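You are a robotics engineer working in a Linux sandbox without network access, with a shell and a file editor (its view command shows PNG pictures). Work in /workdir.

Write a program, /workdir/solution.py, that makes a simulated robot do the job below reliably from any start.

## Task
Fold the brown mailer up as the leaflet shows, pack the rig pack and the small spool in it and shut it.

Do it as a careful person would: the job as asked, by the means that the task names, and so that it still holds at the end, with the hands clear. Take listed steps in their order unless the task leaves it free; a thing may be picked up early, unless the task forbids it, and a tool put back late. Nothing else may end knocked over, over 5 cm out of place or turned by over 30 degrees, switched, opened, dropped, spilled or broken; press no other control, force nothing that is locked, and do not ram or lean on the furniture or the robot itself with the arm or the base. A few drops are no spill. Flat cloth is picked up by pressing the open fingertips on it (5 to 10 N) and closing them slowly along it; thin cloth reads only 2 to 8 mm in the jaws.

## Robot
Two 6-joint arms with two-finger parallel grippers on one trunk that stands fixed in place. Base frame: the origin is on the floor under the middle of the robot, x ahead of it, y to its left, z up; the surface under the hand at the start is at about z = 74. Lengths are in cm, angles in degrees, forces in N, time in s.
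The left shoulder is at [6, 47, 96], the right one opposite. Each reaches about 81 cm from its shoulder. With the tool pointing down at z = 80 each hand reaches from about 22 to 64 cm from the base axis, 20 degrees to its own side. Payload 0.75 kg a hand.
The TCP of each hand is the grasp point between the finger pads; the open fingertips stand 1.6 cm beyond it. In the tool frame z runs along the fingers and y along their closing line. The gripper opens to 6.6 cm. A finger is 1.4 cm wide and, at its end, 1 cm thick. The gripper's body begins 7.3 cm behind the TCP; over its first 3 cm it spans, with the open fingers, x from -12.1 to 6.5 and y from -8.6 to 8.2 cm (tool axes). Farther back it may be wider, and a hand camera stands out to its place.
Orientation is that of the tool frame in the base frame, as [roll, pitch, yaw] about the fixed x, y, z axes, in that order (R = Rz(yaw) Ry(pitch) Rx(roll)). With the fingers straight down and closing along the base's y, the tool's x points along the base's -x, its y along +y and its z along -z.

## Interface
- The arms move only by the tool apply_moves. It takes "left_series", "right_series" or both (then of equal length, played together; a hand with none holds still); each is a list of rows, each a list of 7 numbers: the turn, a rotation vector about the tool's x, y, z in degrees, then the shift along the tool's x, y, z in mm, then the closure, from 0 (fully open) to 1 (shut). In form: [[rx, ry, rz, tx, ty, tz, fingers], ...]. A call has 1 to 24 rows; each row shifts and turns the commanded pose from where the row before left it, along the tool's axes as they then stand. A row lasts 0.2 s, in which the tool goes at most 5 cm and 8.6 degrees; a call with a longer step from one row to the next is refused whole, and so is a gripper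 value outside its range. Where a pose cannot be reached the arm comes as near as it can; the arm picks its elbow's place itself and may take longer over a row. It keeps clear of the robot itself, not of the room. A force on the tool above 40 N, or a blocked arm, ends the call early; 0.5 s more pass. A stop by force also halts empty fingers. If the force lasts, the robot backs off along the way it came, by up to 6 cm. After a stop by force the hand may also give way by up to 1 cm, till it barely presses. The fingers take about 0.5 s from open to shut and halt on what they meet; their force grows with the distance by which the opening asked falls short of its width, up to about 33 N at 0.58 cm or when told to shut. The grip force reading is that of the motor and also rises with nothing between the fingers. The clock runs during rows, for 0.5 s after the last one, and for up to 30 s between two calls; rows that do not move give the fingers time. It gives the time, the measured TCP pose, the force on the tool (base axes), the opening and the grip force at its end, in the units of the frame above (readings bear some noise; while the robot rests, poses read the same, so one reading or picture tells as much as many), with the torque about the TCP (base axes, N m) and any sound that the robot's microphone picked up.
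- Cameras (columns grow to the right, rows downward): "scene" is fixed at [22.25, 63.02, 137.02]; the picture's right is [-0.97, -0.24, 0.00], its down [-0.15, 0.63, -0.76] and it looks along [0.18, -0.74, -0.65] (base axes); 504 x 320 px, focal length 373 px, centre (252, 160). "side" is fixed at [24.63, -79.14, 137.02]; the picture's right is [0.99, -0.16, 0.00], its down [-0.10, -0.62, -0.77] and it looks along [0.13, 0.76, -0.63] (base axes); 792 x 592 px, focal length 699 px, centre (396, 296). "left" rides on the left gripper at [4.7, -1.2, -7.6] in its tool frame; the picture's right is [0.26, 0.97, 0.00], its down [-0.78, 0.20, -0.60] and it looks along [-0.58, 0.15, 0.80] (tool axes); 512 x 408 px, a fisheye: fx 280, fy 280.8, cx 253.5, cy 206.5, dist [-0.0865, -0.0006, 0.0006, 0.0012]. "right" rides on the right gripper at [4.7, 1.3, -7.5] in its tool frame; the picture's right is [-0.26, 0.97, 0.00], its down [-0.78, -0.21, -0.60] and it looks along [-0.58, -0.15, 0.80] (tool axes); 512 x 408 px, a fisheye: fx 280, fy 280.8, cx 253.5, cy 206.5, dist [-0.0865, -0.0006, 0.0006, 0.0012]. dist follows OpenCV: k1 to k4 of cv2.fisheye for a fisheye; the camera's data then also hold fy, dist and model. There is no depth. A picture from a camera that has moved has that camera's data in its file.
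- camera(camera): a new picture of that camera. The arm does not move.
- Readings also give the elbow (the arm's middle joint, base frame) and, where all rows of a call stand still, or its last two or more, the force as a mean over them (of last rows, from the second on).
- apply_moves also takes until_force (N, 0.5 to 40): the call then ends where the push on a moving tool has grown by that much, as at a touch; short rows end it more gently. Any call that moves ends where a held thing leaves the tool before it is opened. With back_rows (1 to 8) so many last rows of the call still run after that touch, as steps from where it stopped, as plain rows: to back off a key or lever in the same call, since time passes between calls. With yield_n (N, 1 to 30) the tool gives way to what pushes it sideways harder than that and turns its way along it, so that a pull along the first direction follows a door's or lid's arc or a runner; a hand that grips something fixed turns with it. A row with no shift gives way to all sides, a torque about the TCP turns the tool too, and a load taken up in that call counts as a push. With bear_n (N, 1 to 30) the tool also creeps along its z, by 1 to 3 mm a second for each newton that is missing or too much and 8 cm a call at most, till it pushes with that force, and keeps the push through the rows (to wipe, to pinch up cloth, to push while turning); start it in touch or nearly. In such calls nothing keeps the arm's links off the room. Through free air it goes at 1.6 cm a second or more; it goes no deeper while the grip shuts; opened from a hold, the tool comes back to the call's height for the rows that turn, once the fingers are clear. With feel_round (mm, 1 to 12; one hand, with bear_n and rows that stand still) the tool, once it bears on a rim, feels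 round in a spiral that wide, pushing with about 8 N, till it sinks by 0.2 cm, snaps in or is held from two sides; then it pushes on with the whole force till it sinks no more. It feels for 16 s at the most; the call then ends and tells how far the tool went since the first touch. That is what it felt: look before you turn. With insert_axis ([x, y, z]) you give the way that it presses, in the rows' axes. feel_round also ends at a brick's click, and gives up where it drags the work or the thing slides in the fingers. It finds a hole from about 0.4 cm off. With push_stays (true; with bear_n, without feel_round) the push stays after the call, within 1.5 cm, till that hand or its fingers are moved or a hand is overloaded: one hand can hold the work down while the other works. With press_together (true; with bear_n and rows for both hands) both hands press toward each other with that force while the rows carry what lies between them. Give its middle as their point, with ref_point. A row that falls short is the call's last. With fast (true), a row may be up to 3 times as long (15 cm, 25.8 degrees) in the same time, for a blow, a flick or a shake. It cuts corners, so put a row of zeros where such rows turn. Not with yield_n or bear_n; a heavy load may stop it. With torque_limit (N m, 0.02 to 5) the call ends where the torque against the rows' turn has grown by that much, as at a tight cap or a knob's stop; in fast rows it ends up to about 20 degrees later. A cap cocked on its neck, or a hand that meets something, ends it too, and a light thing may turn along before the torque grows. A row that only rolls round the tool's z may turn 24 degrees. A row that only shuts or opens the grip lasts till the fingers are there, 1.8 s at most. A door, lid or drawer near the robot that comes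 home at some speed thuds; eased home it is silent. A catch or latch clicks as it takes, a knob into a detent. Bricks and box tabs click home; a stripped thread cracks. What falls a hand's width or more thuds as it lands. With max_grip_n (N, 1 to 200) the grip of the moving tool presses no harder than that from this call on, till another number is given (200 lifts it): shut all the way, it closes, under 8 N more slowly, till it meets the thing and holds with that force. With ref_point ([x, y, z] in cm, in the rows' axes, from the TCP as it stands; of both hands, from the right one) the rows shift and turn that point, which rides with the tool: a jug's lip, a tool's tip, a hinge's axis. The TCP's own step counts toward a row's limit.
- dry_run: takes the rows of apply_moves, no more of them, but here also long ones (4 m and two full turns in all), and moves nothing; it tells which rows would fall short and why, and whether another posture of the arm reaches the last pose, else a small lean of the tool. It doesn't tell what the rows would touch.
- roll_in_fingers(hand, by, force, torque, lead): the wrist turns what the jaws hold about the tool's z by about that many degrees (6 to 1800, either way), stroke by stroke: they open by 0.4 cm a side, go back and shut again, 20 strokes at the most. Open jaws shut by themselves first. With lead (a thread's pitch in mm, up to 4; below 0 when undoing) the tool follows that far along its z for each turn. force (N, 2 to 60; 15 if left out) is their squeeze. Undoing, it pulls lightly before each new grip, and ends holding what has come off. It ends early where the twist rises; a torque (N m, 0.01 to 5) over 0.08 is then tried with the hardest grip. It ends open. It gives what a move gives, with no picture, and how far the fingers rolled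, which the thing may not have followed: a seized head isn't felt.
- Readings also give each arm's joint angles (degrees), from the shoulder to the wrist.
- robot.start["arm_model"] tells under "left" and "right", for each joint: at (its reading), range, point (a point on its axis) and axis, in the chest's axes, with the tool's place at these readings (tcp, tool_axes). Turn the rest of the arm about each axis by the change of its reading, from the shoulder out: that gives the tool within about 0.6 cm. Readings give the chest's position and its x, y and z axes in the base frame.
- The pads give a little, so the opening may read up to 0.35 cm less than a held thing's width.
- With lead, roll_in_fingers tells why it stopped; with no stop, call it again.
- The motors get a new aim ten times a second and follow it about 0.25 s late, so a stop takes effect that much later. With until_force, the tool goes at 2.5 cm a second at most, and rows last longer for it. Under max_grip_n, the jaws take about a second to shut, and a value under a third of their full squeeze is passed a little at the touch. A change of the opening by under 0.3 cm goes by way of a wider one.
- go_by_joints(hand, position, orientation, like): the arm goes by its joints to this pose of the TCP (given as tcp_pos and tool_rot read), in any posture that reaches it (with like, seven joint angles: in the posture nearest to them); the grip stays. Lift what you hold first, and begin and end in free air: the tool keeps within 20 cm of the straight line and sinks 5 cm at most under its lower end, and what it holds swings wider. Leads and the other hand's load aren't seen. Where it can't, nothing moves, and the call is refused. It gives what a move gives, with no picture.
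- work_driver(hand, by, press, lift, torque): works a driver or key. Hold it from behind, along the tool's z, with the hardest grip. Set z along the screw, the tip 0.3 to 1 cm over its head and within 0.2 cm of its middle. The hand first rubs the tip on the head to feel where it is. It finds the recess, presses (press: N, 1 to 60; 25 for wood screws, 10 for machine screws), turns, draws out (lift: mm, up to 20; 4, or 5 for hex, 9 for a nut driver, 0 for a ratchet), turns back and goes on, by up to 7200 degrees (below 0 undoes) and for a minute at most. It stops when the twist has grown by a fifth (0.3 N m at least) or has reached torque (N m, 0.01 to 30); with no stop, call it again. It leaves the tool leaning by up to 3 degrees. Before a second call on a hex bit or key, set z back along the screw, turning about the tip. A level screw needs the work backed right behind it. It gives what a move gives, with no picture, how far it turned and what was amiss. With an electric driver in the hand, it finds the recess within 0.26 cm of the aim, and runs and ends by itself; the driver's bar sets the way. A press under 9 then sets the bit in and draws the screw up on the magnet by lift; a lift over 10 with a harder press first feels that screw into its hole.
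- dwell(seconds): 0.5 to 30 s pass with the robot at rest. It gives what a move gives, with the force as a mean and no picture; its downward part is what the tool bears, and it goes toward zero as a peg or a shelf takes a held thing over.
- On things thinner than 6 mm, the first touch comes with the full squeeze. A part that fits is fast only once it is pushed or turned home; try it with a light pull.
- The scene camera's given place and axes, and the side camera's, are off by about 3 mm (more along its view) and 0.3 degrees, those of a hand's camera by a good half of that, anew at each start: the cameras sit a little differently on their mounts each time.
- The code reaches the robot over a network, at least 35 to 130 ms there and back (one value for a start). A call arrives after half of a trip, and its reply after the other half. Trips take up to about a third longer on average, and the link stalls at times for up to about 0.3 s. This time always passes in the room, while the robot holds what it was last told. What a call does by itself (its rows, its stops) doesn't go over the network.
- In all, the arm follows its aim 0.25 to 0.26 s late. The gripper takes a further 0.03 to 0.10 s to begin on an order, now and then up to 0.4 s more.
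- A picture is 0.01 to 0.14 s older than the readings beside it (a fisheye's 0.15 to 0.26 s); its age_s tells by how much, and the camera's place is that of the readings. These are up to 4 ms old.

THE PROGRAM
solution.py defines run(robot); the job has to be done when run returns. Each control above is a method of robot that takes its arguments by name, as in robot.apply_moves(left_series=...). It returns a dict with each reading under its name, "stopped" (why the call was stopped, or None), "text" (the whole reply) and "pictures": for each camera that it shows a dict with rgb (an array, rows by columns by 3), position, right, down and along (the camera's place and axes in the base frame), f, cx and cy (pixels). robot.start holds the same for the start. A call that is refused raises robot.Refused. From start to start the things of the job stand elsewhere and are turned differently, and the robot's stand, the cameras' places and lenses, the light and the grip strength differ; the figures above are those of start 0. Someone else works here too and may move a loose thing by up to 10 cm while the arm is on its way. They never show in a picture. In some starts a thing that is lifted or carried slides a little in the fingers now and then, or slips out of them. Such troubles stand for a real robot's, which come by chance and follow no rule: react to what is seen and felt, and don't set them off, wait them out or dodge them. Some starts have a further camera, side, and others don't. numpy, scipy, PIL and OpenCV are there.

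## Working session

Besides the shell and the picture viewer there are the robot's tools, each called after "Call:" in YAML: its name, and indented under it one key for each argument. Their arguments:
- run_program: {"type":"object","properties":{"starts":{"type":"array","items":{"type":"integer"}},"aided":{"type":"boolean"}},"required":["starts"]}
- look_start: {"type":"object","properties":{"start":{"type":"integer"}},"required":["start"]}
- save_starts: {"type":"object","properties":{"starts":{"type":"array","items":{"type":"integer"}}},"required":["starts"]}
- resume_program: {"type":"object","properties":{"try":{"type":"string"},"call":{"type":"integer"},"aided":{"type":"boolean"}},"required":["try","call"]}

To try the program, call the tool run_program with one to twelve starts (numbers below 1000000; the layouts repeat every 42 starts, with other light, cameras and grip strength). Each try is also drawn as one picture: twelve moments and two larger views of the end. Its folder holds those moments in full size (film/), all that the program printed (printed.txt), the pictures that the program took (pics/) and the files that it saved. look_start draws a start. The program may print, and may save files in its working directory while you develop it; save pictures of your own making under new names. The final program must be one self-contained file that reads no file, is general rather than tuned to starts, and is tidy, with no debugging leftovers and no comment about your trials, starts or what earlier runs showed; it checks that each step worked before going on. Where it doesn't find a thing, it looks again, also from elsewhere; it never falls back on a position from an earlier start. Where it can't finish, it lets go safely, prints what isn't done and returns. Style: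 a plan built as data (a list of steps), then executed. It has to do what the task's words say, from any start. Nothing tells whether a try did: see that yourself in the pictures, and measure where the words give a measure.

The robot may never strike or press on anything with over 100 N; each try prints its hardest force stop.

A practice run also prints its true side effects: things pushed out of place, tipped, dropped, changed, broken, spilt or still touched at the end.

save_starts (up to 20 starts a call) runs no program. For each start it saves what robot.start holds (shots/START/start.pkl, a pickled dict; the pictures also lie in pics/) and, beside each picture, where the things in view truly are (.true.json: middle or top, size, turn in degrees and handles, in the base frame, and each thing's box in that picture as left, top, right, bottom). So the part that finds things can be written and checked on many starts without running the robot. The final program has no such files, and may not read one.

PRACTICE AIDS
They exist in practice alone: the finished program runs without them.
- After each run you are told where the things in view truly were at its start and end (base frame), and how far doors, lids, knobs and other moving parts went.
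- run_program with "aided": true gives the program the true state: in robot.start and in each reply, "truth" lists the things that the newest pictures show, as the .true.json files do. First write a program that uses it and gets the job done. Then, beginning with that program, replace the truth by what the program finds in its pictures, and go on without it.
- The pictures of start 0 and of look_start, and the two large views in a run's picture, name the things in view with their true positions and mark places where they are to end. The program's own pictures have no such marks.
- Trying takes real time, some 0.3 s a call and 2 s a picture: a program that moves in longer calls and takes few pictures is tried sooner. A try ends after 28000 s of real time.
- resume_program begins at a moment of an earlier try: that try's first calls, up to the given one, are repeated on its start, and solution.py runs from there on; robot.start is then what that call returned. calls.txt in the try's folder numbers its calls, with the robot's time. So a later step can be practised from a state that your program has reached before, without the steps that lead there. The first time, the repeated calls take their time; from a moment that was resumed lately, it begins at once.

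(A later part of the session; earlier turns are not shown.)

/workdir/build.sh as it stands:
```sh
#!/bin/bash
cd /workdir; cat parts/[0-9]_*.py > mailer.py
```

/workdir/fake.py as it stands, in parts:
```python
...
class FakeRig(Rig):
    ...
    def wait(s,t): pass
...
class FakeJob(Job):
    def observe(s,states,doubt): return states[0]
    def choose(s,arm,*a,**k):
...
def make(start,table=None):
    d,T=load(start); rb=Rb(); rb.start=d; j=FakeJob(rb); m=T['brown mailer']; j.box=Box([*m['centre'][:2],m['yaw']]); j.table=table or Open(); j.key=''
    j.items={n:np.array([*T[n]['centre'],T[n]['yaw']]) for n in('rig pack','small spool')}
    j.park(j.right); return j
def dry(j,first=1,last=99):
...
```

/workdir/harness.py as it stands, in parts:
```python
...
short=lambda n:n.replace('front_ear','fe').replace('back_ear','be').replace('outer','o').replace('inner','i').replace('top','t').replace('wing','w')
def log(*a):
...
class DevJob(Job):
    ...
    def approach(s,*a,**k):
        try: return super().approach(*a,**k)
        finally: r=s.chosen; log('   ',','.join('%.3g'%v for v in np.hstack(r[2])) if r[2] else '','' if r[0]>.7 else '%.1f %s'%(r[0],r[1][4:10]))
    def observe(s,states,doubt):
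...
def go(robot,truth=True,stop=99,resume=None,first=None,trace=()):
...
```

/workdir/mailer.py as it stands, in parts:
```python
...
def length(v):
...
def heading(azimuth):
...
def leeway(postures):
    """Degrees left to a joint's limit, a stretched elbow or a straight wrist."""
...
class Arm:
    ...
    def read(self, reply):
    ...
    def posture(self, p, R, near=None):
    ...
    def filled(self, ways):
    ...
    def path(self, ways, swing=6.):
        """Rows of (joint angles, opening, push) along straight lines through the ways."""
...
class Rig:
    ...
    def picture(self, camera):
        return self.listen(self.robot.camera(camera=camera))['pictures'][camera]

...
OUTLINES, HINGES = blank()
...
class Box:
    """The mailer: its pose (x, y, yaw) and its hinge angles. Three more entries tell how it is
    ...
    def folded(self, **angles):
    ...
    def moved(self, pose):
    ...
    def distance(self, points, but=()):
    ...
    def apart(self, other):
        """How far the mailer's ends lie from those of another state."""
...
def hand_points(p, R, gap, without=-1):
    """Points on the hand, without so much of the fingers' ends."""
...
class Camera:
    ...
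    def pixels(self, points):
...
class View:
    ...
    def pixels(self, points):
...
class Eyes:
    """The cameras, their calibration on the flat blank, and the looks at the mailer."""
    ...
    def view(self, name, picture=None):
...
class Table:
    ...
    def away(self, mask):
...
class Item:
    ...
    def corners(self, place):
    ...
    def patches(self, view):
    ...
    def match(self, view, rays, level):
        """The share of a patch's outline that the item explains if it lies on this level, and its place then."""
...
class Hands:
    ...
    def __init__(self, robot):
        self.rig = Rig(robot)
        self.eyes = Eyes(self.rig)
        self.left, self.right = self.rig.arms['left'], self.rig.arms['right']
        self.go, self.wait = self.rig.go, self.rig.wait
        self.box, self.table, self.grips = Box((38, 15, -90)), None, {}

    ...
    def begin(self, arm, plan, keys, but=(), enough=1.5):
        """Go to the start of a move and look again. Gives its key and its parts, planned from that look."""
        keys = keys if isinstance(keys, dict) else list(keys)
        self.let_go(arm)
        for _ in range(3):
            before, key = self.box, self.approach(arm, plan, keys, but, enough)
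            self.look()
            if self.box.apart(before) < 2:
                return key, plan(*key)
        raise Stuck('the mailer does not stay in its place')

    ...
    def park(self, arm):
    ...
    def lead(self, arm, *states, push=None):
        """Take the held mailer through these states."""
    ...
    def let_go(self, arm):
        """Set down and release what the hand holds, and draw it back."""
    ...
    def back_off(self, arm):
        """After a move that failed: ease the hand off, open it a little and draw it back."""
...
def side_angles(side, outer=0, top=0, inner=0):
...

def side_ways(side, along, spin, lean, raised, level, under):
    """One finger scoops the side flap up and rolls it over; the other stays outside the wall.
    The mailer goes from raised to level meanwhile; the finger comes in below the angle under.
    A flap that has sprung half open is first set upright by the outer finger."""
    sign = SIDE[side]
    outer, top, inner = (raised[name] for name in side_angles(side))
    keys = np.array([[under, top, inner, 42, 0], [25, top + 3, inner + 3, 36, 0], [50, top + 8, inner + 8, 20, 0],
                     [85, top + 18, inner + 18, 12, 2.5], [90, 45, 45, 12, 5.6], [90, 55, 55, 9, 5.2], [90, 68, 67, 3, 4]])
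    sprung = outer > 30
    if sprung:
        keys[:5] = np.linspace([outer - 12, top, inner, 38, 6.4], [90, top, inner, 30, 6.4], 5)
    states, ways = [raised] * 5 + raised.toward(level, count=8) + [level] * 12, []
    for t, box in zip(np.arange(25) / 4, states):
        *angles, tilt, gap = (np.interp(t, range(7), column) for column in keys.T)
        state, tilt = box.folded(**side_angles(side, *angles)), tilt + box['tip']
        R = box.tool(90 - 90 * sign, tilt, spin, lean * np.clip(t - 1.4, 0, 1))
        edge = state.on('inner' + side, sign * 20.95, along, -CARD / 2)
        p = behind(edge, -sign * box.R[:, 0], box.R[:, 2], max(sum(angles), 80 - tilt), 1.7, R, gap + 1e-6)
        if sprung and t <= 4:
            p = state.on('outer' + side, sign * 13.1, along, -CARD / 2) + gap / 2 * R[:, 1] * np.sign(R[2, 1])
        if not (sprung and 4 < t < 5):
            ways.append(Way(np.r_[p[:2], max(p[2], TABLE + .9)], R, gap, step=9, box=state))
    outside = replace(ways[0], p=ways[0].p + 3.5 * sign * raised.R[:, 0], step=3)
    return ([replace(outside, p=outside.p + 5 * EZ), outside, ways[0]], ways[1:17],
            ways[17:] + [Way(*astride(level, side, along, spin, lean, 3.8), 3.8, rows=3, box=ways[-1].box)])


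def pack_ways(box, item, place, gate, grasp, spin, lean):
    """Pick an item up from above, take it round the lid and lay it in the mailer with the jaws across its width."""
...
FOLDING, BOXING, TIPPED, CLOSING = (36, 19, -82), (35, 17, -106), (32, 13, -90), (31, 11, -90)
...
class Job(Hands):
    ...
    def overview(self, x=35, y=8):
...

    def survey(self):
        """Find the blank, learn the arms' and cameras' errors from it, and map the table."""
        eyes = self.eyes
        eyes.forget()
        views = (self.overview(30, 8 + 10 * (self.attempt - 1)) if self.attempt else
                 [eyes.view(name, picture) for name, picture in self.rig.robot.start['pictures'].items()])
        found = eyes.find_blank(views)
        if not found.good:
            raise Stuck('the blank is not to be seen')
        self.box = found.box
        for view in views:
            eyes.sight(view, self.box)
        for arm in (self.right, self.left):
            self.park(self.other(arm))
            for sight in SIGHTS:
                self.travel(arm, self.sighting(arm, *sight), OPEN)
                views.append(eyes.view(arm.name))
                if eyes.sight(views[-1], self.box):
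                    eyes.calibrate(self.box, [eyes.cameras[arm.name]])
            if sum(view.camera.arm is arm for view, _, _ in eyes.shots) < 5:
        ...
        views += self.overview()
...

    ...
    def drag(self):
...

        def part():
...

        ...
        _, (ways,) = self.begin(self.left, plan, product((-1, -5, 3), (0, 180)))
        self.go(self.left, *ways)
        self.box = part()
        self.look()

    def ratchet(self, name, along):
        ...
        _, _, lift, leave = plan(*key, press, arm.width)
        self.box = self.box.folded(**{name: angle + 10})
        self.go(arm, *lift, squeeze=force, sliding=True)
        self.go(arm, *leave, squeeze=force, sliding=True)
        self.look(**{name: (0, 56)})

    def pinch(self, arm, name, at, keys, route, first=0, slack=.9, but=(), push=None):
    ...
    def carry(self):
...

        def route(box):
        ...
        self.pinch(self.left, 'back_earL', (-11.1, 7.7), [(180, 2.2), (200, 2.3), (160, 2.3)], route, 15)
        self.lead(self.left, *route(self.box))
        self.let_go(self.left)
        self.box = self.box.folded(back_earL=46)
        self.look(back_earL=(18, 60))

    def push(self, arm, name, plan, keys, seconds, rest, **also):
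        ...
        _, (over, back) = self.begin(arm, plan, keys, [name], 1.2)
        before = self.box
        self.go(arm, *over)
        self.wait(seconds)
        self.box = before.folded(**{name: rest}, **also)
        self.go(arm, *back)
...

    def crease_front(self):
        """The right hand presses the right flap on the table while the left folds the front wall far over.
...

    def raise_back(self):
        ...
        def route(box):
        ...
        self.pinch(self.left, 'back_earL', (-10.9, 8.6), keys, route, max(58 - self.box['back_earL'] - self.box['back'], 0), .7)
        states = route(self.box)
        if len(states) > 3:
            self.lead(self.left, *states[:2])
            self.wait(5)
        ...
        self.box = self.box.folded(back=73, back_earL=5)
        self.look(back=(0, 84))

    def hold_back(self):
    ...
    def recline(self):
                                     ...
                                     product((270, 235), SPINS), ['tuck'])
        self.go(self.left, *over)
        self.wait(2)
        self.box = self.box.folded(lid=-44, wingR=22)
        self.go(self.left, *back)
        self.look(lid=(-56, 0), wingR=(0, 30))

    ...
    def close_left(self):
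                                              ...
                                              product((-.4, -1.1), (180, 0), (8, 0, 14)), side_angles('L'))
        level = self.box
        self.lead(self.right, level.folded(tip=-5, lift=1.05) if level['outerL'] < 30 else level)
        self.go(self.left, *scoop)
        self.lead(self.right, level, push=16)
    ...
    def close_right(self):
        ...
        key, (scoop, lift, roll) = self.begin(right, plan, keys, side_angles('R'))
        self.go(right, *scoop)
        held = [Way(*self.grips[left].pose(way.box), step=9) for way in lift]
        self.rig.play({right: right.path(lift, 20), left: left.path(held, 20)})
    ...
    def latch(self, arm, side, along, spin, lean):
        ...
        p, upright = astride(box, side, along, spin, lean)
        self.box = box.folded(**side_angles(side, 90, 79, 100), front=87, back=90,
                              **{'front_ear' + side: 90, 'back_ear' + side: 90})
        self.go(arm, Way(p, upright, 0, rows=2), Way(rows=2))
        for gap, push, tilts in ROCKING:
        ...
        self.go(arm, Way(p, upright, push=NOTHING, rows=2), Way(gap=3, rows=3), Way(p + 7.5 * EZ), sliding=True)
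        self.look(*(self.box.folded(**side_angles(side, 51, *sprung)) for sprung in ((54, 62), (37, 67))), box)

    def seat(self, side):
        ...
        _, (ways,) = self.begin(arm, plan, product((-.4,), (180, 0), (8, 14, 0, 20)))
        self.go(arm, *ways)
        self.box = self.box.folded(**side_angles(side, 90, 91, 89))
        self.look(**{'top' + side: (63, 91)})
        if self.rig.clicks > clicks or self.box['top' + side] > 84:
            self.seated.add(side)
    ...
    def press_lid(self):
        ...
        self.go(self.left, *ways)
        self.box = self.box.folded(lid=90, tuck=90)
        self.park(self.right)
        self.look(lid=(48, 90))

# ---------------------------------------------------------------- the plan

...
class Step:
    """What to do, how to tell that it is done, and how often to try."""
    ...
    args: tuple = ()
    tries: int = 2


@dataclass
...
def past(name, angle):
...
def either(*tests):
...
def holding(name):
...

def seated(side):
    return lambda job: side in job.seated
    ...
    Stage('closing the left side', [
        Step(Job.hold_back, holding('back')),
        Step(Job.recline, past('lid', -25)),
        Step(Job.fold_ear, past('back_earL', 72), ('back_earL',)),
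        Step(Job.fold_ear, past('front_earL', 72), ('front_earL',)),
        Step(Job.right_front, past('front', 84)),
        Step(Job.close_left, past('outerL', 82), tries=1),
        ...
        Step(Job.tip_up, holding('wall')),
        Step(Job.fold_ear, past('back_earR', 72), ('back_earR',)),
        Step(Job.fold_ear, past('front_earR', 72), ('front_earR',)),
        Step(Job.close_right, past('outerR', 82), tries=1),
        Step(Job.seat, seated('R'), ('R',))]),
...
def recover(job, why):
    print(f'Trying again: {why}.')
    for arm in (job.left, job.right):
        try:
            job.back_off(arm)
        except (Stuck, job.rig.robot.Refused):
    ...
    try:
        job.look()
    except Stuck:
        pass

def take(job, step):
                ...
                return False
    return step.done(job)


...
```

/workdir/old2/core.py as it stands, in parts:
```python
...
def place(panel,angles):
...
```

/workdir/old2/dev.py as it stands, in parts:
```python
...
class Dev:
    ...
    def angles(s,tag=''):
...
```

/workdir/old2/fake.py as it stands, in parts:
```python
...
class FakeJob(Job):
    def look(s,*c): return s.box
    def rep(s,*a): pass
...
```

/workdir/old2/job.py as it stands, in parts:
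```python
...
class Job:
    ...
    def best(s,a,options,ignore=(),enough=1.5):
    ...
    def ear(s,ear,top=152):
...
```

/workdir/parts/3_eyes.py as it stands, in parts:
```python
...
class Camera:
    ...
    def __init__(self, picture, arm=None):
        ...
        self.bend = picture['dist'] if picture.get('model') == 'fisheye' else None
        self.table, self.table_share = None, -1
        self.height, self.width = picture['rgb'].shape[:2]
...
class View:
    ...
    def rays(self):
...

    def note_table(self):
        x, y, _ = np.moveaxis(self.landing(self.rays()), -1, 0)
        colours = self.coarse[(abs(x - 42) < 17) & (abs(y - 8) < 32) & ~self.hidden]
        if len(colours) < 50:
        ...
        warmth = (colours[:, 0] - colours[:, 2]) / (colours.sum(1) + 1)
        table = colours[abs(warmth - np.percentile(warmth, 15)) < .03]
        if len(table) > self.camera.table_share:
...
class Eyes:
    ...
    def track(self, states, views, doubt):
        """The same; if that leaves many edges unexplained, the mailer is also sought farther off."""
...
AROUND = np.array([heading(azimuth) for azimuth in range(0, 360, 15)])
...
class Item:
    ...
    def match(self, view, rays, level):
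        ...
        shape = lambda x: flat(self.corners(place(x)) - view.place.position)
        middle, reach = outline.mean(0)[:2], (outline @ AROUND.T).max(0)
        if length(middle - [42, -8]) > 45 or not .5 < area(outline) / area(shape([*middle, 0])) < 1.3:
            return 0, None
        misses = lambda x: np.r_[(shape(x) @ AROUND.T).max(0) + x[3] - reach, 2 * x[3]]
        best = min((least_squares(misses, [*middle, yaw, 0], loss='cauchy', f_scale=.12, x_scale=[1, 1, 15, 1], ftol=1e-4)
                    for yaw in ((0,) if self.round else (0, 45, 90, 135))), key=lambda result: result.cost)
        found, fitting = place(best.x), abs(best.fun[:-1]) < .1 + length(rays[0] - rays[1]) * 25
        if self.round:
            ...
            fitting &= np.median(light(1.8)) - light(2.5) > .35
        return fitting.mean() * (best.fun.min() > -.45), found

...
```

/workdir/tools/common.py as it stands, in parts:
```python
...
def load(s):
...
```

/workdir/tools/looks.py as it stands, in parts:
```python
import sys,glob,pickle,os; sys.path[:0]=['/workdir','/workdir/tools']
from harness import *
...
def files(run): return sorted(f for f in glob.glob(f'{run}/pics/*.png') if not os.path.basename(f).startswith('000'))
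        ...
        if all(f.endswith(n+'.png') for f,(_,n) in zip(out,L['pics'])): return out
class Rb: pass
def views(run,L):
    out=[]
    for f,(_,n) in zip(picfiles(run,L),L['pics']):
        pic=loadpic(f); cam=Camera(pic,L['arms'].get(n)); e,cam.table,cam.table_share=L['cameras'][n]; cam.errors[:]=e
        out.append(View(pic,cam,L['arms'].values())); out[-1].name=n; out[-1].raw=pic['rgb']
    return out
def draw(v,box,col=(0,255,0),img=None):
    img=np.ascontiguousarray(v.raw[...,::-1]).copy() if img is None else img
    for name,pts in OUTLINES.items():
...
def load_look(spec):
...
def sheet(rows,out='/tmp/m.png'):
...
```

```bash
cd /workdir && grep -h "blank off" runs/079_start{5,20}/log.txt; cat > /tmp/d.py <<'EOF'
import sys; sys.path[:0]=['/workdir','/workdir/tools']
from looks import *
rows=[]
for spec in('79:5:342','79:20:352','79:20:356'):
    run,L=load_look(spec); row=[]
    for v in views(run,L):
        for item in(PACK,SPOOL):
            t=L['truth'][item.name]; c=np.array(t['centre']); 
            if item.round:
                pr=[np.median(ndimage.map_coordinates(im,v.pixels(c+[.3,-.7*(spec[3]=='5'),.85]+r*AROUND).T[::-1],order=1)) for im in(v.light,v.brown) for r in(1.5,1.8,2,2.2,2.4,2.6)]
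                print(spec,v.name,np.round(pr,2).tolist())
            print('   ',item.name,[(round(float(s),2),len(r)) for r in item.patches(v) for s,p in[item.match(v,r,74.9)] if p is not None])
        if v.name!='scene': row.append(cv2.resize(np.dstack([(v.brown<-.13)*255,(v.light>-.15)*(abs(v.brown)<.07)*255,(v.brown>.07)*120]).astype(np.uint8),(400,310)))
    rows.append(row)
sheet([sum(rows[:2],[])[:3],sum(rows[1:],[])[1:]])
EOF
python /tmp/d.py
```

```text
    blank off [ 0.3 -0.6  0. ]
    blank off [0.3 0.2 0. ]
    rig pack []
79:5:342 scene [0.46000000834465027, 0.44999998807907104, 0.3700000047683716, 0.11999999731779099, -0.2199999988079071, -0.36000001430511475, 0.029999999329447746, 0.029999999329447746, 0.03999999910593033, 0.03999999910593033, 0.05000000074505806, 0.05999999865889549]
    small spool [(0.0, 45), (0.0, 42), (1.0, 39), (0.0, 54)]
    rig pack [(0.0, 90)]
79:5:342 side [0.49000000953674316, 0.4699999988079071, 0.3700000047683716, 0.07000000029802322, -0.49000000953674316, -0.6399999856948853, 0.029999999329447746, 0.019999999552965164, 0.019999999552965164, 0.029999999329447746, 0.05000000074505806, 0.07000000029802322]
    small spool [(0.0, 54), (1.0, 45), (0.0, 42), (0.0, 63), (1.0, 41), (0.0, 58)]
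    rig pack [(1.0, 354)]
79:5:342 right [0.0, 0.0, 0.0, 0.0, 0.0, 0.0, 0.0, 0.0, 0.0, 0.0, 0.0, 0.0]
    small spool [(0.0, 82), (0.0, 125)]
    rig pack [(0.0, 94)]
79:20:352 scene [0.5199999809265137, 0.5199999809265137, 0.4399999976158142, 0.18000000715255737, -0.1599999964237213, -0.44999998807907104, 0.029999999329447746, 0.029999999329447746, 0.029999999329447746, 0.03999999910593033, 0.05000000074505806, 0.07999999821186066]
    small spool [(1.0, 45), (1.0, 44), (0.96, 42)]
    rig pack [(0.0, 111)]
79:20:352 side [0.49000000953674316, 0.5, 0.46000000834465027, 0.11999999731779099, -0.49000000953674316, -0.8100000023841858, 0.029999999329447746, 0.029999999329447746, 0.029999999329447746, 0.029999999329447746, 0.03999999910593033, 0.10000000149011612]
    small spool [(1.0, 71), (0.0, 154), (1.0, 68), (0.0, 126), (1.0, 65), (0.12, 48)]
    rig pack [(1.0, 153)]
79:20:352 right [0.5899999737739563, 0.7099999785423279, 0.6299999952316284, 0.27000001072883606, -0.3100000023841858, -0.7099999785423279, -0.12999999523162842, -0.12999999523162842, -0.12999999523162842, -0.12999999523162842, -0.12999999523162842, -0.12999999523162842]
    small spool []
    rig pack []
79:20:356 scene [-0.9599999785423279, -0.949999988079071, -0.9100000262260437, -0.8899999856948853, -0.8700000047683716, -0.8500000238418579, 0.009999999776482582, 0.009999999776482582, 0.009999999776482582, 0.009999999776482582, 0.009999999776482582, 0.009999999776482582]
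    small spool [(0.0, 36)]
    rig pack [(0.0, 112)]
79:20:356 side [0.10000000149011612, 0.47999998927116394, 0.4399999976158142, -0.07999999821186066, -0.6299999952316284, -0.9100000262260437, 0.029999999329447746, 0.029999999329447746, 0.029999999329447746, 0.029999999329447746, 0.029999999329447746, 0.03999999910593033]
    small spool [(0.67, 60), (0.17, 58), (0.0, 153), (0.71, 57), (0.0, 126), (0.08, 48)]
    rig pack [(0.0, 242), (1.0, 351)]
79:20:356 right [0.6399999856948853, 0.6399999856948853, 0.6299999952316284, 0.23000000417232513, -0.8399999737739563, -0.8399999737739563, -0.12999999523162842, -0.12999999523162842, -0.12999999523162842, -0.12999999523162842, -0.14000000059604645, -0.11999999731779099]
    small spool [(0.0, 74), (0.0, 119), (0.0, 267), (0.0, 86)]
```

View /tmp/m.png

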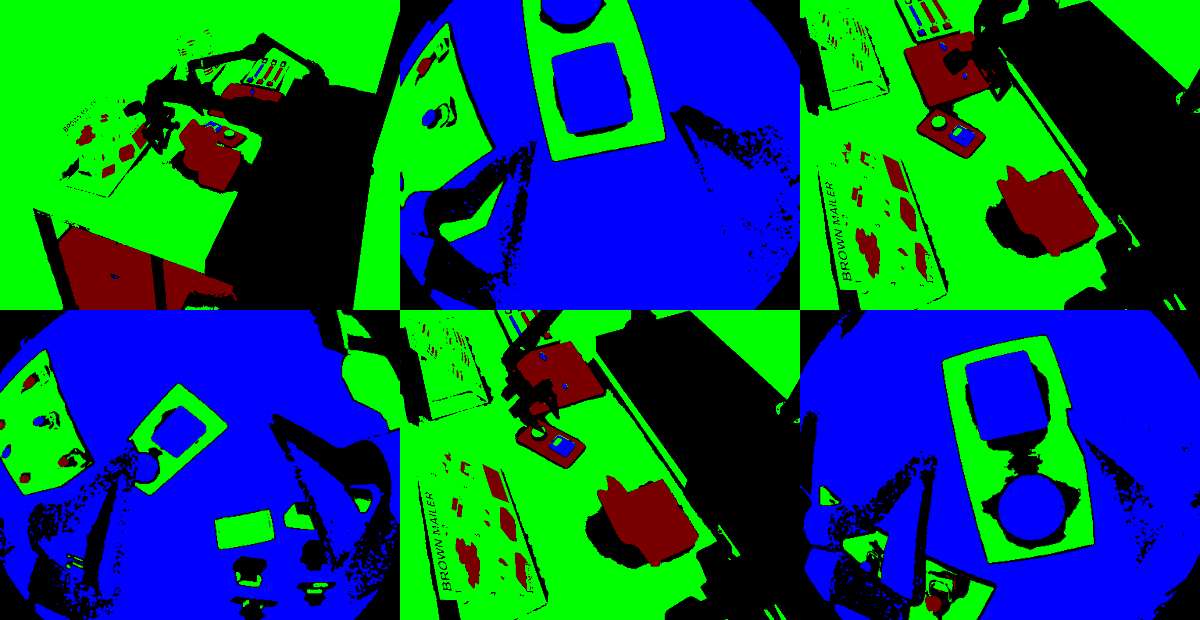

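```bash
cd /workdir && cat > /tmp/d.py <<'EOF'
import sys; sys.path[:0]=['/workdir','/workdir/tools']
from looks import *
from common import load,project
W=lambda c:(c[0]-c[2])/(c.sum()+1)
A,B=[],[]
for s in range(42):
    d,T=load(s); rb=Rb(); rb.start=d; eyes=Eyes(Rig(rb)); m=T['brown mailer']; box=Box([*m['centre'][:2],m['yaw']])
    for n in eyes.fixed:
        v=eyes.view(n,d['pictures'][n]); c=np.array([v.rgb[tuple(np.clip(np.rint(v.pixels(box.at(x,y,.3))).astype(int)[::-1],0,np.array(v.rgb.shape[:2])-1))] for x in(-12,-4,4,12) for y in(-3,3)])
        A.append(W(v.camera.table)); B.append(np.max([W(k) for k in c]))
print(np.percentile(A,[0,5,50,95,100]).round(3).tolist(),np.percentile(B,[0,5,50,95,100]).round(3).tolist(),np.percentile(np.subtract(B,A),[0,5,50]).round(3).tolist())
for r in glob.glob('runs/079*'):
    L=pickle.load(open(sorted(glob.glob(r+'/look*'))[-1],'rb')); print(r,{n:round(float(W(c[1])),3) for n,c in L['cameras'].items()})
EOF
python /tmp/d.py
```

```text
[-0.075, -0.063, -0.025, 0.011, 0.025] [0.092, 0.102, 0.137, 0.177, 0.187] [0.155, 0.159, 0.164]
runs/079_start13 {'scene': -0.033, 'right': 0.126, 'left': -0.028, 'side': -0.022}
runs/079_start5 {'scene': -0.041, 'right': 0.127, 'left': -0.029, 'side': -0.003}
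runs/079_start20 {'scene': -0.045, 'right': 0.136, 'left': 0.136, 'side': -0.033}
runs/079_start2 {'scene': -0.049, 'right': 0.135, 'left': 0.123, 'side': -0.021}
```

```bash
cd /workdir && python - <<'EOF'
def sub(path, old, new):
    s=open(path).read(); assert s.count(old)==1, (path, s.count(old), old[:60]); open(path,'w').write(s.replace(old,new))
E='parts/3_eyes.py'
sub(E,"self.table, self.table_share = None, -1","self.table, self.table_share = np.array([105, 112, 115], np.float32), 20")
sub(E,'''    def note_table(self):
''','''    def note_table(self):
        """The table is the coolest grey of which there is much."""
''')
sub(E,"table = colours[abs(warmth - np.percentile(warmth, 15)) < .03]","table = colours[(abs(warmth - np.percentile(warmth, 15)) < .03) & (abs(warmth + .025) < .075)]")
sub(E,'''        misses = lambda x: np.r_[(shape(x) @ AROUND.T).max(0) + x[3] - reach, 2 * x[3]]
''','''        middle += (reach - (shape([*middle, 0]) @ AROUND.T).max(0)) @ AROUND[:, :2] * 2 / len(AROUND)
        misses = lambda x: np.r_[(shape(x) @ AROUND.T).max(0) + x[3] - reach, 2 * x[3]]
''')
sub('tools/looks.py',"""cam.errors[:]=e
""","""cam.errors[:]=e
        if (cam.table[0]-cam.table[2])/cam.table.sum()>.06:
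            c=np.vstack([cv2.imread(g)[::8,::8,::-1].reshape(-1,3) for g in files(run) if g.endswith(n+'.png')][::3]).astype(np.float32); c=c[(c.sum(1)>200)&(c.sum(1)<480)]
            cam.table=CACHE.setdefault((run,n),np.median(c[(c[:,0]-c[:,2])/c.sum(1)<.03],0)) if (run,n) not in CACHE else CACHE[run,n]
""")
s=open('tools/looks.py').read()
s=s.replace("        if (cam.table[0]-cam.table[2])/cam.table.sum()>.06:\n","        if (run,n) in CACHE and not os.environ.get('OLD'): cam.table=CACHE[run,n]\n        elif (cam.table[0]-cam.table[2])/cam.table.sum()>.06 and not os.environ.get('OLD'):\n").replace("class Rb: pass","class Rb: pass\nCACHE={}")
open('tools/looks.py','w').write(s)
EOF
./build.sh; cat > tools/evalv.py <<'EOF'
"offline test of the mailer's tracking on saved looks: evalv.py RUNGLOB [shift]"
import sys; sys.path[:0]=['/workdir','/workdir/tools']
from looks import *
shift=len(sys.argv)>2; rng=np.random.default_rng(1); E={}; bad=[]; t0=time.time(); ratios=[]
for run in sorted(glob.glob(f'/workdir/runs/{sys.argv[1]}')):
    off=[np.array(l.split('[')[1].split(']')[0].split(),float) for l in open(run+'/log.txt') if 'blank off' in l][-1]
    for f in sorted(glob.glob(run+'/look_*.pkl'))[::2 if shift else 1]:
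        L=pickle.load(open(f,'rb'))
        if not L['true']: continue
        true=Box(*L['true']); states=[Box(*s) for s in L['states']]; V=views(run,L); name=f[14:].replace('_start',':').replace('/look_',':')[:-4]+' '+L['step']
        if os.environ.get('NOSIDE'): V=[v for v in V if v.name!='side']
        if shift: d=np.r_[heading(rng.uniform(0,360))[:2]*rng.uniform(2,10),rng.uniform(-25,25)]; states=[s.moved(s.pose+d) for s in states]
        r=Eyes.track(Eyes,states,V,L['doubt']); e=r.box.apart(true); ratios.append(r.right/max(r.wrong,1))
        big={short(k):round(r.box[k]-v) for k,v in L['known'].items() if abs(r.box[k]-v)>(25 if shift else 8)}
        if not r.good or e>.9 or big: bad.append(f'{name} {"" if r.good else "LOST"} {r.right:.0f}/{r.wrong:.0f} '+(f'e={e:.1f} ' if e>.9 else '')+str(big or '').replace("'",''))
        if r.good and e<2:
            E.setdefault('pose',[]).append(e)
            for k,v in L['known'].items():
                if abs(v)>5: E.setdefault(short(k),[]).append(r.box[k]-v)
print('\n'.join(bad)); print(len(ratios),'looks %.1fs each; ratio'%((time.time()-t0)/len(ratios)),np.percentile(ratios,[5,25,50]),' '.join('%s %.1f±%.1f'%(k,np.mean(v),np.std(v)) for k,v in E.items()))
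EOF
export OMP_NUM_THREADS=1; (python tools/items.py shots | sed 's/([a-z]* small spool \[[^]]* 0\. *0\. *\])/o/g';  python tools/items.py 079 | head -8; OLD=1 python tools/evalv.py '079*' | tail -1) > /tmp/o2 & python tools/evalv.py '079*'; wait; cat /tmp/o2
```

```text
079:13:303 fold_ear front_earR  211/125 e=0.9 {feR: -105, oL: 12}
079:13:310 tip_up LOST 163/232 e=3.0 {feR: 30, front: -10}
079:13:314 tip_up LOST 188/189 {back: -23}
079:13:329 fold_ear front_earR  221/17 {feR: 13}
079:13:353 close_right  156/49 {iR: 101, tR: 45, feR: 29, oR: 79, beR: 30}
079:2:182 recline  202/103 {tuck: 8}
079:20:311 fold_ear front_earR  277/26 {beR: 20}
079:5:172 recline  427/58 {wR: 10}
079:5:330 seat R  234/15 {tR: -15}
079:5:346 pack rig pack LOST 60/364 e=6.8 
191 looks 1.1s each; ratio [ 4.8 10.5 17.7] pose 0.2±0.1 beL -0.7±1.3 front -0.9±1.5 feR -0.8±12.2 feL -0.3±1.8 back 0.2±1.1 wR -0.1±1.7 lid 0.2±1.6 oL 1.1±2.2 tL -0.8±2.0 iL -0.5±1.8 beR 2.1±7.4 tR 1.8±13.1 oR 6.9±23.9 tuck 1.9±3.0 iR 2.1±2.4
0 -+-----+  1 ---o-o-+  2 -o-+-+-+  3 -+-+---+  4 -+++(left rig pack [ 1.1 -3.6  0.   3.6])--+  5 -o-+-o-+  6 ---+-+--  7 -+---+-+  8 -+-+-+-+  9 -+-+(left rig pack [ 2.5 -3.5  0.   4.1])+-+  10 -+-+-+-+  11 ---+-+-+  12 -o-+-+-+  13 -(scene small spool [ 0.5 -1.2 -0.9  0. ])-+-+--  14 -+-+-+-+  15 -(scene small spool [ 0.9  0.4 -0.9  0. ])-+-+-+  16 -+-+---+  17 -+++----  18 ---+-+-+  19 --(right rig pack [ 2.5 -2.   0.   2.7])o---+  20 -o-+---+  21 -+-----+  22 -+-+-+-+  23 -o++-o-o  24 -+-o-+-+  25 -o-+-o-+  26 -+-+-+-+  27 -o---+-+  28 -+-+-o-+  29 -o-+---+  30 -o++(left rig pack [-1.2 -3.8 -0.9  2. ])+-o  31 ---+-+-+  32 -+-+-o-o  33 -+-+---+  34 ---+-o-+  35 -+-+-+--  36 -+-+-+--  37 -+-+----  38 ---+---+  39 ---o---+  40 -+++---o  41 -+-----+  ['scene', 'right', 'left', 'side']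 0.6204235553741455
079_start20/item_352.pkl scene none scene [0.3 0.  0.  0. ] side none side [0.4 0.1 0.  0. ] right none right [0.4 0.3 0.  0. ]
079_start20/item_356.pkl scene none scene none side none side [0.5 0.2 0.  0. ] right [ 0.4 -0.   0.   0.8] right [0.4 0.1 0.  0. ]
079_start20/item_374.pkl scene [ 2.   4.9 -6.1  4.6] scene [0.3 0.1 0.  0. ] side [-2.4 -2.1 -6.1  1.3] side [0.4 0.1 0.  0. ] right none right [0.4 0.2 0.  0. ]
079_start20/item_383.pkl scene [ 2.   4.9 -6.1  3.7] scene [0.3 0.1 0.  0. ] side [-2.4 -2.1 -6.1  0.4] side [0.4 0.1 0.  0. ] right none right [0.4 0.3 0.  0. ]
079_start20/item_392.pkl scene [ 2.   4.9 -6.1  4.6] scene [0.3 0.1 0.  0. ] side [-2.4 -2.1 -6.1  0.4] side [0.4 0.1 0.  0. ] right none right [0.4 0.3 0.  0. ]
079_start5/item_338.pkl scene none scene [ 0.3 -0.8  0.   0. ] side none side [ 0.4 -0.7  0.   0. ] right none right [ 0.1 -0.6  0.   0. ]
079_start5/item_342.pkl scene none scene [ 0.3 -0.8  0.   0. ] side none side [ 0.4 -0.7  0.   0. ] right [ 0.2 -0.7  0.  -1.3] right none
079_start5/item_360.pkl scene none scene [ 0.3 -0.8  0.   0. ] side none side [ 0.4 -0.7  0.   0. ] right none right [ 0.1 -0.6  0.   0. ]
191 looks 1.1s each; ratio [ 7.  13.4 26.8] pose 0.2±0.1 beL -0.7±1.4 front -0.8±1.6 feR -0.7±11.8 feL -0.0±1.7 back 0.0±0.9 wR -0.5±1.8 lid 0.4±1.6 oL 1.1±2.2 tL -0.9±3.8 iL -0.3±2.0 beR 2.7±4.9 tR -1.1±5.0 oR 7.1±26.1 tuck 2.0±2.9 iR 1.2±2.7
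```

```bash
cd /workdir && cat > /tmp/d.py <<'EOF'
import sys; sys.path[:0]=['/workdir','/workdir/tools']
from looks import *
row=[]
for spec,n in(('79:20:352','side'),('79:20:352','scene'),('79:20:352','right'),('79:5:338','right')):
    run,L=load_look(spec); v=[v for v in views(run,L) if v.name==n][0]; t=L['truth']['rig pack']; true=np.r_[t['centre'],t['yaw']]+[.3,.1-.7*(spec[3]=='5'),0,0]
    c=v.pixels(true[:3]).astype(int); h=30 if n!='right' else 45; K=300/(2*h); img=cv2.resize(v.raw[c[1]-h:c[1]+h,c[0]-h:c[0]+h,::-1],(300,300),interpolation=cv2.INTER_NEAREST)
    put=lambda P,col,r=1:[cv2.circle(img,tuple(np.rint((p-c+h+.5)*K).astype(int).tolist()),r,col,-1) for p in P]
    for r in PACK.patches(v):
        s,p=PACK.match(v,r,74.9); put(v.pixels(v.place.position+r),(0,255,255))
        if p is not None: put(v.pixels(PACK.corners(p)),(0,0,255),2); print(n,s,p,true)
    put(v.pixels(PACK.corners(true)),(0,255,0),2); row.append(img)
sheet([row])
EOF
python /tmp/d.py
```

```text
side 0.0 [ 46.2 -23.5  75.8 106.3] [ 46.2 -23.5  75.7  32. ]
scene 0.0 [ 46.1 -23.5  75.8  32.6] [ 46.2 -23.5  75.7  32. ]
right 0.0 [ 46.1 -23.5  75.8  32.4] [ 46.2 -23.5  75.7  32. ]
right 0.0 [ 44.4 -15.5  75.8  72.2] [  44.6  -15.5   75.7 -106. ]
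```

View /tmp/m.png

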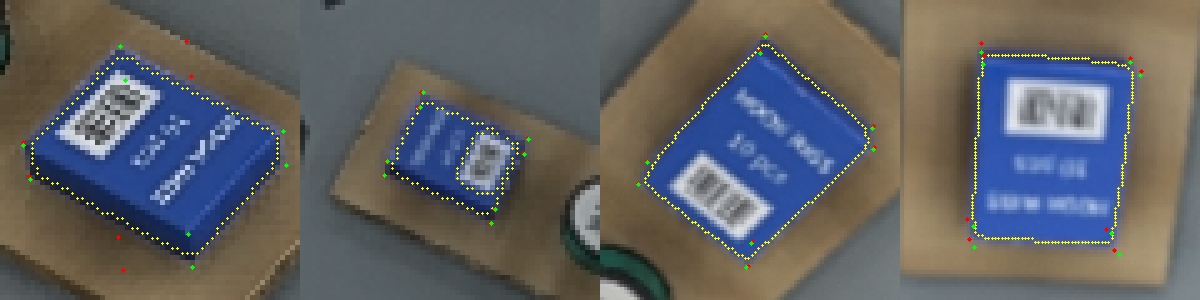

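```bash
cd /workdir && python - <<'EOF'
def sub(path, old, new):
    s=open(path).read(); assert s.count(old)==1, (path, s.count(old), old[:60]); open(path,'w').write(s.replace(old,new))
E='parts/3_eyes.py'
sub(E,'''        middle, reach = outline.mean(0)[:2], (outline @ AROUND.T).max(0)
        if length(middle - [42, -8]) > 45 or not .5 < area''','''        pixel = length(outline[0] - view.place.position) / view.camera.focal[0]
        middle, reach = outline.mean(0)[:2], (outline @ AROUND.T).max(0) + pixel * (.4 if self.round else 1.5)
        if length(middle - [42, -8]) > 45 or not .45 < area''')
sub(E,"2 * x[3]]","x[3]]")
sub(E,"< .1 + length(rays[0] - rays[1]) * 25","< .08 + .6 * pixel")
sub(E,"(best.fun.min() > -.45)","(best.fun.min() > -.25 - pixel)")
EOF
./build.sh; export OMP_NUM_THREADS=1; python tools/items.py shots | sed 's/([a-z]* [a-z]* [a-z]* \[[^]]* 0\. *\(0\. *\|-\?[0-7]\.[0-9]* *\)\])/o/g' &  python tools/items.py 079 | head -7 > /tmp/o2; wait; cat /tmp/o2
```

```text
0 -++-+-++  1 (scene rig pack [ 1.1 -1.6 -0.9  1.7])--o-o++  2 oo++-+++  3 +++++-++  4 ++++o-++  5 oo++-o++  6 (scene rig pack [ 1.  -0.8 -0.9  0.5])o+++++-  7 -++-(left rig pack [ 0.8 -3.5 -0.9  1.2])+++  8 ++++-+-+  9 ++++o+++  10 ++++++++  11 --++++++  12 +o++++++  13 +(scene small spool [ 0.6 -1.3 -0.9  0. ])++++--  14 (scene rig pack [-0.  -0.6 -0.9 -1.3])+++++++  15 -(scene small spool [ 0.9  0.4 -0.9  0. ])++++++  16 ++++--++  17 ++++-+--  18 (scene rig pack [ 0.5 -0.8 -0.9  0.3])-++-+++  19 --oo--++  20 oo++--++  21 ++-----+  22 ++++-+++  23 (scene rig pack [ 0.7 -2.9 -0.9  2.8])o++-ooo  24 ++oo-+++  25 oo++oo++  26 ++++-+++  27 oo---+++  28 -+++oo++  29 -oo+--++  30 (scene rig pack [ 0.3 -2.9 -0.9 -2.6])o++(left rig pack [-1.1 -3.8 -0.9  2.1])+oo  31 (scene rig pack [ 0.3 -1.2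 -0.9  4. ])-++-+++  32 (scene rig pack [ 0.7 -1.2 -0.9  0.5])+++-ooo  33 ++++---+  34 +-++-o++  35 -+++++o-  36 ++++o+o-  37 -+++----  38 (scene rig pack [-0.6 -1.2 -0.9  3.6])-+++-++  39 --+o+-++  40 ++++--(side rig pack [ 1.  -2.9 -0.9 -1.7])o  41 ++----++  ['scene', 'right', 'left', 'side'] 0.5584824085235596
079_start20/item_352.pkl scene [0.2 0.1 0.  0.6] scene [0.3 0.  0.  0. ] side [0.3 0.1 0.  1.4] side [0.4 0.1 0.  0. ] right [0.2 0.1 0.  0.4] right [0.4 0.2 0.  0. ]
079_start20/item_356.pkl scene none scene none side [0.3 0.1 0.  1.4] side [0.5 0.2 0.  0. ] right [ 0.4 -0.   0.   0.8] right [0.4 0.1 0.  0. ]
079_start20/item_374.pkl scene [ 2.   4.9 -6.1  5. ] scene [0.3 0.1 0.  0. ] side [-2.4 -2.1 -6.1  0.5] side [0.4 0.1 0.  0. ] right none right [0.4 0.2 0.  0. ]
079_start20/item_383.pkl scene [ 2.   4.9 -6.1  3.7] scene [0.3 0.1 0.  0. ] side [-2.4 -2.1 -6.1  0.4] side [0.4 0.1 0.  0. ] right none right [0.4 0.3 0.  0. ]
079_start20/item_392.pkl scene [ 2.   4.9 -6.1  5.1] scene [0.3 0.1 0.  0. ] side [-2.4 -2.1 -6.1  0.4] side [0.4 0.1 0.  0. ] right none right [0.4 0.2 0.  0. ]
079_start5/item_338.pkl scene none scene [ 0.3 -0.8  0.   0. ] side none side [ 0.4 -0.7  0.   0. ] right [ 0.1 -0.6  0.  -1.8] right [ 0.1 -0.6  0.   0. ]
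079_start5/item_342.pkl scene none scene [ 0.3 -0.8  0.   0. ] side none side [ 0.4 -0.7  0.   0. ] right [ 0.2 -0.7  0.  -1.3] right none
```

```bash
cd /workdir && export OMP_NUM_THREADS=1; python tools/evalv.py '079*' shift > /tmp/o2 & python scan.py 13 5 20 2 16 21 37 23 41 33; wait; cat /tmp/o2
```

```text
13 32s  
5 31s  
20 31s  
2 30s  
16 13s crease_front 0.1 joints; pack rig pack -99.0 joints => pack rig pack: the right arm has no room for the joints at [ 31.  11. -90.]
21 22s  
37 24s  
23 26s  
41 28s ratchet front -0.1 stand 
33 38s hold_back -0.2 things 
079:13:310 tip_up LOST 205/232 e=2.9 {feR: 34}
079:2:182 recline LOST 194/153 
079:20:360 pack rig pack LOST 134/152 e=2.1 
079:5:346 pack rig pack LOST 3/210 e=13.1 
97 looks 3.1s each; ratio [ 4.5 10.9 19.1] pose 0.2±0.1 beL -0.5±1.7 front -0.8±1.4 feR -0.1±0.9 feL -0.1±1.7 back 0.1±0.9 wR -1.0±3.1 lid 0.4±1.7 oL 0.7±1.3 tL -1.4±1.9 iL 0.0±1.8 beR -0.6±0.9 tuck 1.9±1.4 iR 2.0±0.5 oR -1.2±0.2 tR -0.3±0.2
```

```bash
cd /workdir && python - <<'EOF'
def sub(path, old, new):
    s=open(path).read(); assert s.count(old)==1, (path, s.count(old), old[:60]); open(path,'w').write(s.replace(old,new))
B,M,E,V,J,P=('parts/%s.py'%n for n in ('1_base','2_model','3_eyes','4_moves','5_job','7_plan'))
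s=open(V).read(); a=s.index("    def look("); b=s.index("    def observe(")
s=s[:a]+'''    def maybe(self, *others, **ranges):
        """Tell the next look what else a move may come to: other sets of angles, or a hinge anywhere in a range."""
        self.others = [*others] + [{name: angle} for name, (low, high) in ranges.items()
                                   for angle in np.arange(low, high + 1, 14)]

    def look(self):
        """Fit the mailer to new pictures."""
        box = self.box
        others = [box.folded(**angles) for angles in self.others if max(abs(box[name] - angles[name]) for name in angles) > 7]
        doubt = {'x': 1, 'y': 1, 'yaw': 3, **{name: 3 for name in HINGES if box[name]},
                 **{name: 8 for angles in self.others for name in angles}}
        self.box, self.others = self.observe([box] + others, doubt), []

'''+s[b:]
s=s.replace("self.box, self.table, self.grips = Box((38, 15, -90)), None, {}","self.box, self.others, self.table, self.grips = Box((38, 15, -90)), [], None, {}")
open(V,'w').write(s)
sub(J,'''        self.box = self.box.folded(**{name: angle + 10})
''','''        self.box = self.box.folded(**{name: angle + 10})
        self.maybe(**{name: (0, 56)})
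''')
sub(J,"        self.look(**{name: (0, 56)})\n","        self.look()\n")
sub(J,'''        self.lead(self.left, *route(self.box))
        self.let_go(self.left)
        self.box = self.box.folded(back_earL=46)
        self.look(back_earL=(18, 60))''','''        self.maybe(back_earL=(18, 60))
        self.lead(self.left, *route(self.box))
        self.let_go(self.left)
        self.box = self.box.folded(back_earL=46)
        self.look()''')
s=open(J).read(); a=s.index("        before = self.box\n        self.go(arm, *over)"); b=s.index("    def crease_front(")
s=s[:a]+'''        before, self.box = self.box, self.box.folded(**{name: rest}, **also)
        near = {other: (self.box[other] - 14, self.box[other] + 14) for other in [*also, *over[0].shun] if self.box[other] > 0}
        self.maybe(**{name: sorted((before[name], rest * 1.15))}, **near)
        self.go(arm, *over)
        self.wait(seconds)
        self.go(arm, *back)
        self.look()

'''+s[b:]
open(J,'w').write(s)
sub(J,'''        states = route(self.box)
        if len(states) > 3:''','''        states = route(self.box)
        self.maybe(*(dict(back=angle, back_earL=max(44 - angle, 3)) for angle in range(0, 85, 14)))
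        if len(states) > 3:''')
sub(J,"        self.look(back=(0, 84))\n","        self.look()\n")
sub(J,'''        self.go(self.left, *over)
        self.wait(2)
        self.box = self.box.folded(lid=-44, wingR=22)
        self.go(self.left, *back)
        self.look(lid=(-56, 0), wingR=(0, 30))''','''        self.box = self.box.folded(lid=-41, wingR=18)
        self.maybe(lid=(-56, 0), wingR=(0, 30))
        self.go(self.left, *over)
        self.wait(2)
        self.go(self.left, *back)
        self.look()''')
sub(J,'''def side_ways(''','''def side_outcomes(side):
    """A side that is latched, one that has sprung half open, and a flap that got away."""
    return [{**side_angles(side, *flap), 'front_ear' + side: ears, 'back_ear' + side: ears} for *flap, ears in
            ((90, 79, 100, 90), (51, 54, 62, 82), (51, 37, 67, 82), (30, 15, 15, 82), (10, 3, 3, 82))]


def side_ways(''')
sub(J,'''        level = self.box
        self.lead(self.right, level.folded(tip=-5''','''        level = self.box
        self.maybe(*side_outcomes('L'))
        self.lead(self.right, level.folded(tip=-5''')
sub(J,'''        self.go(right, *scoop)
''','''        self.maybe(*side_outcomes('R'))
        self.go(right, *scoop)
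''')
sub(J,'''        self.box = box.folded(**side_angles(side, 90, 79, 100), front=87, back=90,
                              **{'front_ear' + side: 90, 'back_ear' + side: 90})
''','''        self.box = box.folded(**side_outcomes(side)[0], front=87, back=90)
''')
sub(J,"        self.look(*(self.box.folded(**side_angles(side, 51, *sprung)) for sprung in ((54, 62), (37, 67))), box)\n","        self.look()\n")
sub(J,'''        self.go(arm, *ways)
        self.box = self.box.folded(**side_angles(side, 90, 91, 89))
        self.look(**{'top' + side: (63, 91)})
''','''        self.box = self.box.folded(**side_angles(side, 90, 93, 86))
        self.maybe(side_angles(side, 90, 66, 112), *side_outcomes(side)[:3])
        self.go(arm, *ways)
        self.look()
''')
sub(J,'''        before = self.box
        self.box = before.folded(lid=73, tuck=95)
        self.go(self.left, *ways, sliding=True)
        self.look(before, before.folded(lid=49, tuck=65), lid=(30, 90))''','''        self.maybe(*(dict(lid=lid, tuck=68) for lid in (self.box['lid'], 15, 32, 49)), lid=(60, 90))
        self.box = self.box.folded(lid=73, tuck=95)
        self.go(self.left, *ways, sliding=True)
        self.look()''')
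sub(J,'''        self.go(self.left, *ways)
        self.box = self.box.folded(lid=90, tuck=90)
        self.park(self.right)
        self.look(lid=(48, 90))''','''        self.box = self.box.folded(lid=90, tuck=90)
        self.maybe(dict(lid=49, tuck=68), lid=(62, 90))
        self.go(self.left, *ways)
        self.park(self.right)
        self.look()''')
sub(J,'''    def survey(self):''','''    def find_again(self):
        try:
            self.look()
        except Stuck:
            self.overview()
            self.look()

    def survey(self):''')
sub(P,'''    tries: int = 2
''','''    tries: int = 2
    needed: bool = True
''')
sub(P,'''def seated(side):''','''def folded_in(ear):
    """The ear stands well in, a little less so after some tries, or the side flap already lies over it."""
    return Step(Job.fold_ear, either(lambda job: job.box[ear] > 84 - 5 * max(job.attempt, 1), past('outer' + ear[-1], 30)),
                (ear,), 3)


def seated(side):''')
sub(P,'''        Step(Job.hold_back, holding('back')),''','''        Step(Job.raise_back, either(near(BOXING, 6), past('back_earL', 30)), tries=1, needed=False),
        Step(Job.hold_back, holding('back')),''')
sub(P,'''        Step(Job.fold_ear, past('back_earL', 72), ('back_earL',)),
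        Step(Job.fold_ear, past('front_earL', 72), ('front_earL',)),
''','''        *map(folded_in, ('back_earL', 'front_earL', 'back_earL')),
''')
sub(P,'''        Step(Job.fold_ear, past('back_earR', 72), ('back_earR',)),
        Step(Job.fold_ear, past('front_earR', 72), ('front_earR',)),
''','''        *map(folded_in, ('back_earR', 'front_earR', 'back_earR')),
''')
sub(P,"    for arm in (job.left, job.right):\n        try:\n            job.back_off(arm)","    for arm in sorted((job.left, job.right), key=lambda arm: arm in job.grips):\n        try:\n            job.back_off(arm)")
sub(P,'''        job.look()
    except Stuck:
        pass''','''        job.find_again()
    except (Stuck, job.rig.robot.Refused) as why:
        print(f'Still {why}.')''')
sub(P,"    return step.done(job)\n","    return step.done(job) or not step.needed\n")
sub('harness.py',"        finally: r=s.chosen; log('   ',","        finally: r=s.chosen; sys._getframe(1).f_code.co_name=='present' or log('   ',")
EOF
grep -n "self.look(." parts/*.py | grep -v "look()"; ./build.sh; export OMP_NUM_THREADS=1; python fake.py 13 | cut -c1-110 & python scan.py 5 30 > /tmp/o2; wait; cat /tmp/o2
```

```text
pack rig pack: the right arm has no room for the mailer at [ 31.  11. -90.] 14.06130075454712 1083
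drag 1.5 joints (3, 180) [ 37.4  14.4 -76. ]
ratchet back_earL 1.5 joints (180, 0) [ 36.  19. -82.]
ratchet back_earL 1.5 joints (180, 0) [ 36.  19. -82.]
ratchet back_earL 1.5 joints (180, 0) [ 36.  19. -82.]
ratchet back_earL 1.5 joints (180, 0) [ 36.  19. -82.]
ratchet front 1.5 joints (0, 0) [ 36.  19. -82.]
ratchet front 1.5 joints (0, 0) [ 36.  19. -82.]
ratchet front 1.5 joints (0, 0) [ 36.  19. -82.]
crease_front 0.9 joints (11.5, 35, 180) [ 36.  19. -82.]
crease_front 0.8 other arm (0, 0) [ 36.  19. -82.]
raise_back 0.1 table (144, 2.2, 1) [ 36.  19. -82.]
hold_back 1.5 joints (30, 6.928203230275509, 1) [  35.   17. -106.]
recline 1.5 joints (235, 210) [  35.   17. -106.]
fold_ear back_earL 1.2 joints ((35, 40), 330) [  35.   17. -106.]
fold_ear front_earL 1.2 joints ((15, 38), 270) [  35.   17. -106.]
right_front 1.2 joints (180,) [  35.   17. -106.]
close_left 1.5 joints (-1.1, 180, 8) [  35.   17. -106.]
seat L 1.5 joints (-0.4, 180, 8) [  35.   17. -106.]
tip_up 1.4 mailer (-1, 180, 7) [  35.   17. -106.]
fold_ear back_earR 0.7 joints ((35, 40), 150) [ 32.  13. -90.]
fold_ear back_earR 1.2 joints ((35, 25), 210) [ 32.  13. -90.]
fold_ear front_earR 0.8 joints ((15, 38), 180) [ 32.  13. -90.]
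fold_ear front_earR 1.1 joints ((15, 38), 270) [ 32.  13. -90.]
close_right 0.8 joints (-0.4, 180, 14) [ 32.  13. -90.]
close_right 1.5 mailer (-0.4, 180, 14) [ 32.  13. -90.]
seat R 1.5 joints (-0.4, 180, 14) [ 31.  11. -90.]
pack rig pack -0.4 mailer (20, (82.0), 270, 21) [ 31.  11. -90.]
5 18s pack rig pack -0.4 mailer => pack rig pack: the right arm has no room for the mailer at [ 31.  11. -90.]
30 15s pack rig pack -0.4 mailer => pack rig pack: the right arm has no room for the mailer at [ 31.  11. -90.]
```

```bash
cd /workdir && cat > /tmp/d.py <<'EOF'
import sys; sys.path.insert(0,'/workdir')
from fake import *
j=make(13); dry(j,1,6); j.park(j.left); pickle.dump((j.box.pose,j.box.angles,j.right.want),open('/tmp/b.pkl','wb'))
for item,lean in((PACK,21),(PACK,27),(PACK,15),(SPOOL,8),(SPOOL,15)):
    for spin,sg in((270,1),(90,-1)):
        W=list(j.right.filled(sum(pack_ways(j.box,item,j.items[item.name],20,82,spin,lean*sg),[]))); out=[]
        for i,w in enumerate(W):
            P=hand_points(w.p,w.R,w.gap); d=sorted((j.box.distance(P,set(PANELS)-{n}),n) for n in PANELS if n not in('base','front','back'))[0]; q=j.right.posture(w.p,w.R)
            if d[0]<1 or q is None or leeway(q)<5: out.append('%d:%s %.1f j%s'%(i,short(d[1]),d[0],'x' if q is None else int(leeway(q))))
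        print(item.name,spin,lean*sg,out)
EOF
python /tmp/d.py
```

```text
rig pack 270 21 ['11:lid 0.1 j1', '12:lid 0.1 j1']
rig pack 90 -21 ['11:lid 0.1 j1', '12:lid 0.1 j1']
rig pack 270 27 ['11:lid 0.0 j6', '12:lid 0.0 j6']
rig pack 90 -27 ['11:lid 0.0 j6', '12:lid 0.0 j6']
rig pack 270 15 ['10:lid 3.1 jx', '11:lid 0.4 jx', '12:lid 0.3 jx', '13:lid 3.0 jx', '14:lid 6.2 jx']
rig pack 90 -15 ['10:lid 3.1 jx', '11:lid 0.4 jx', '12:lid 0.3 jx', '13:lid 3.0 jx', '14:lid 6.2 jx']
small spool 270 8 ['11:lid 0.3 j8', '12:lid 0.1 j8']
small spool 90 -8 ['11:lid 0.3 j8', '12:lid 0.1 j8']
small spool 270 15 ['11:lid 0.3 j13', '12:lid 0.1 j13']
small spool 90 -15 ['11:lid 0.3 j13', '12:lid 0.1 j13']
```

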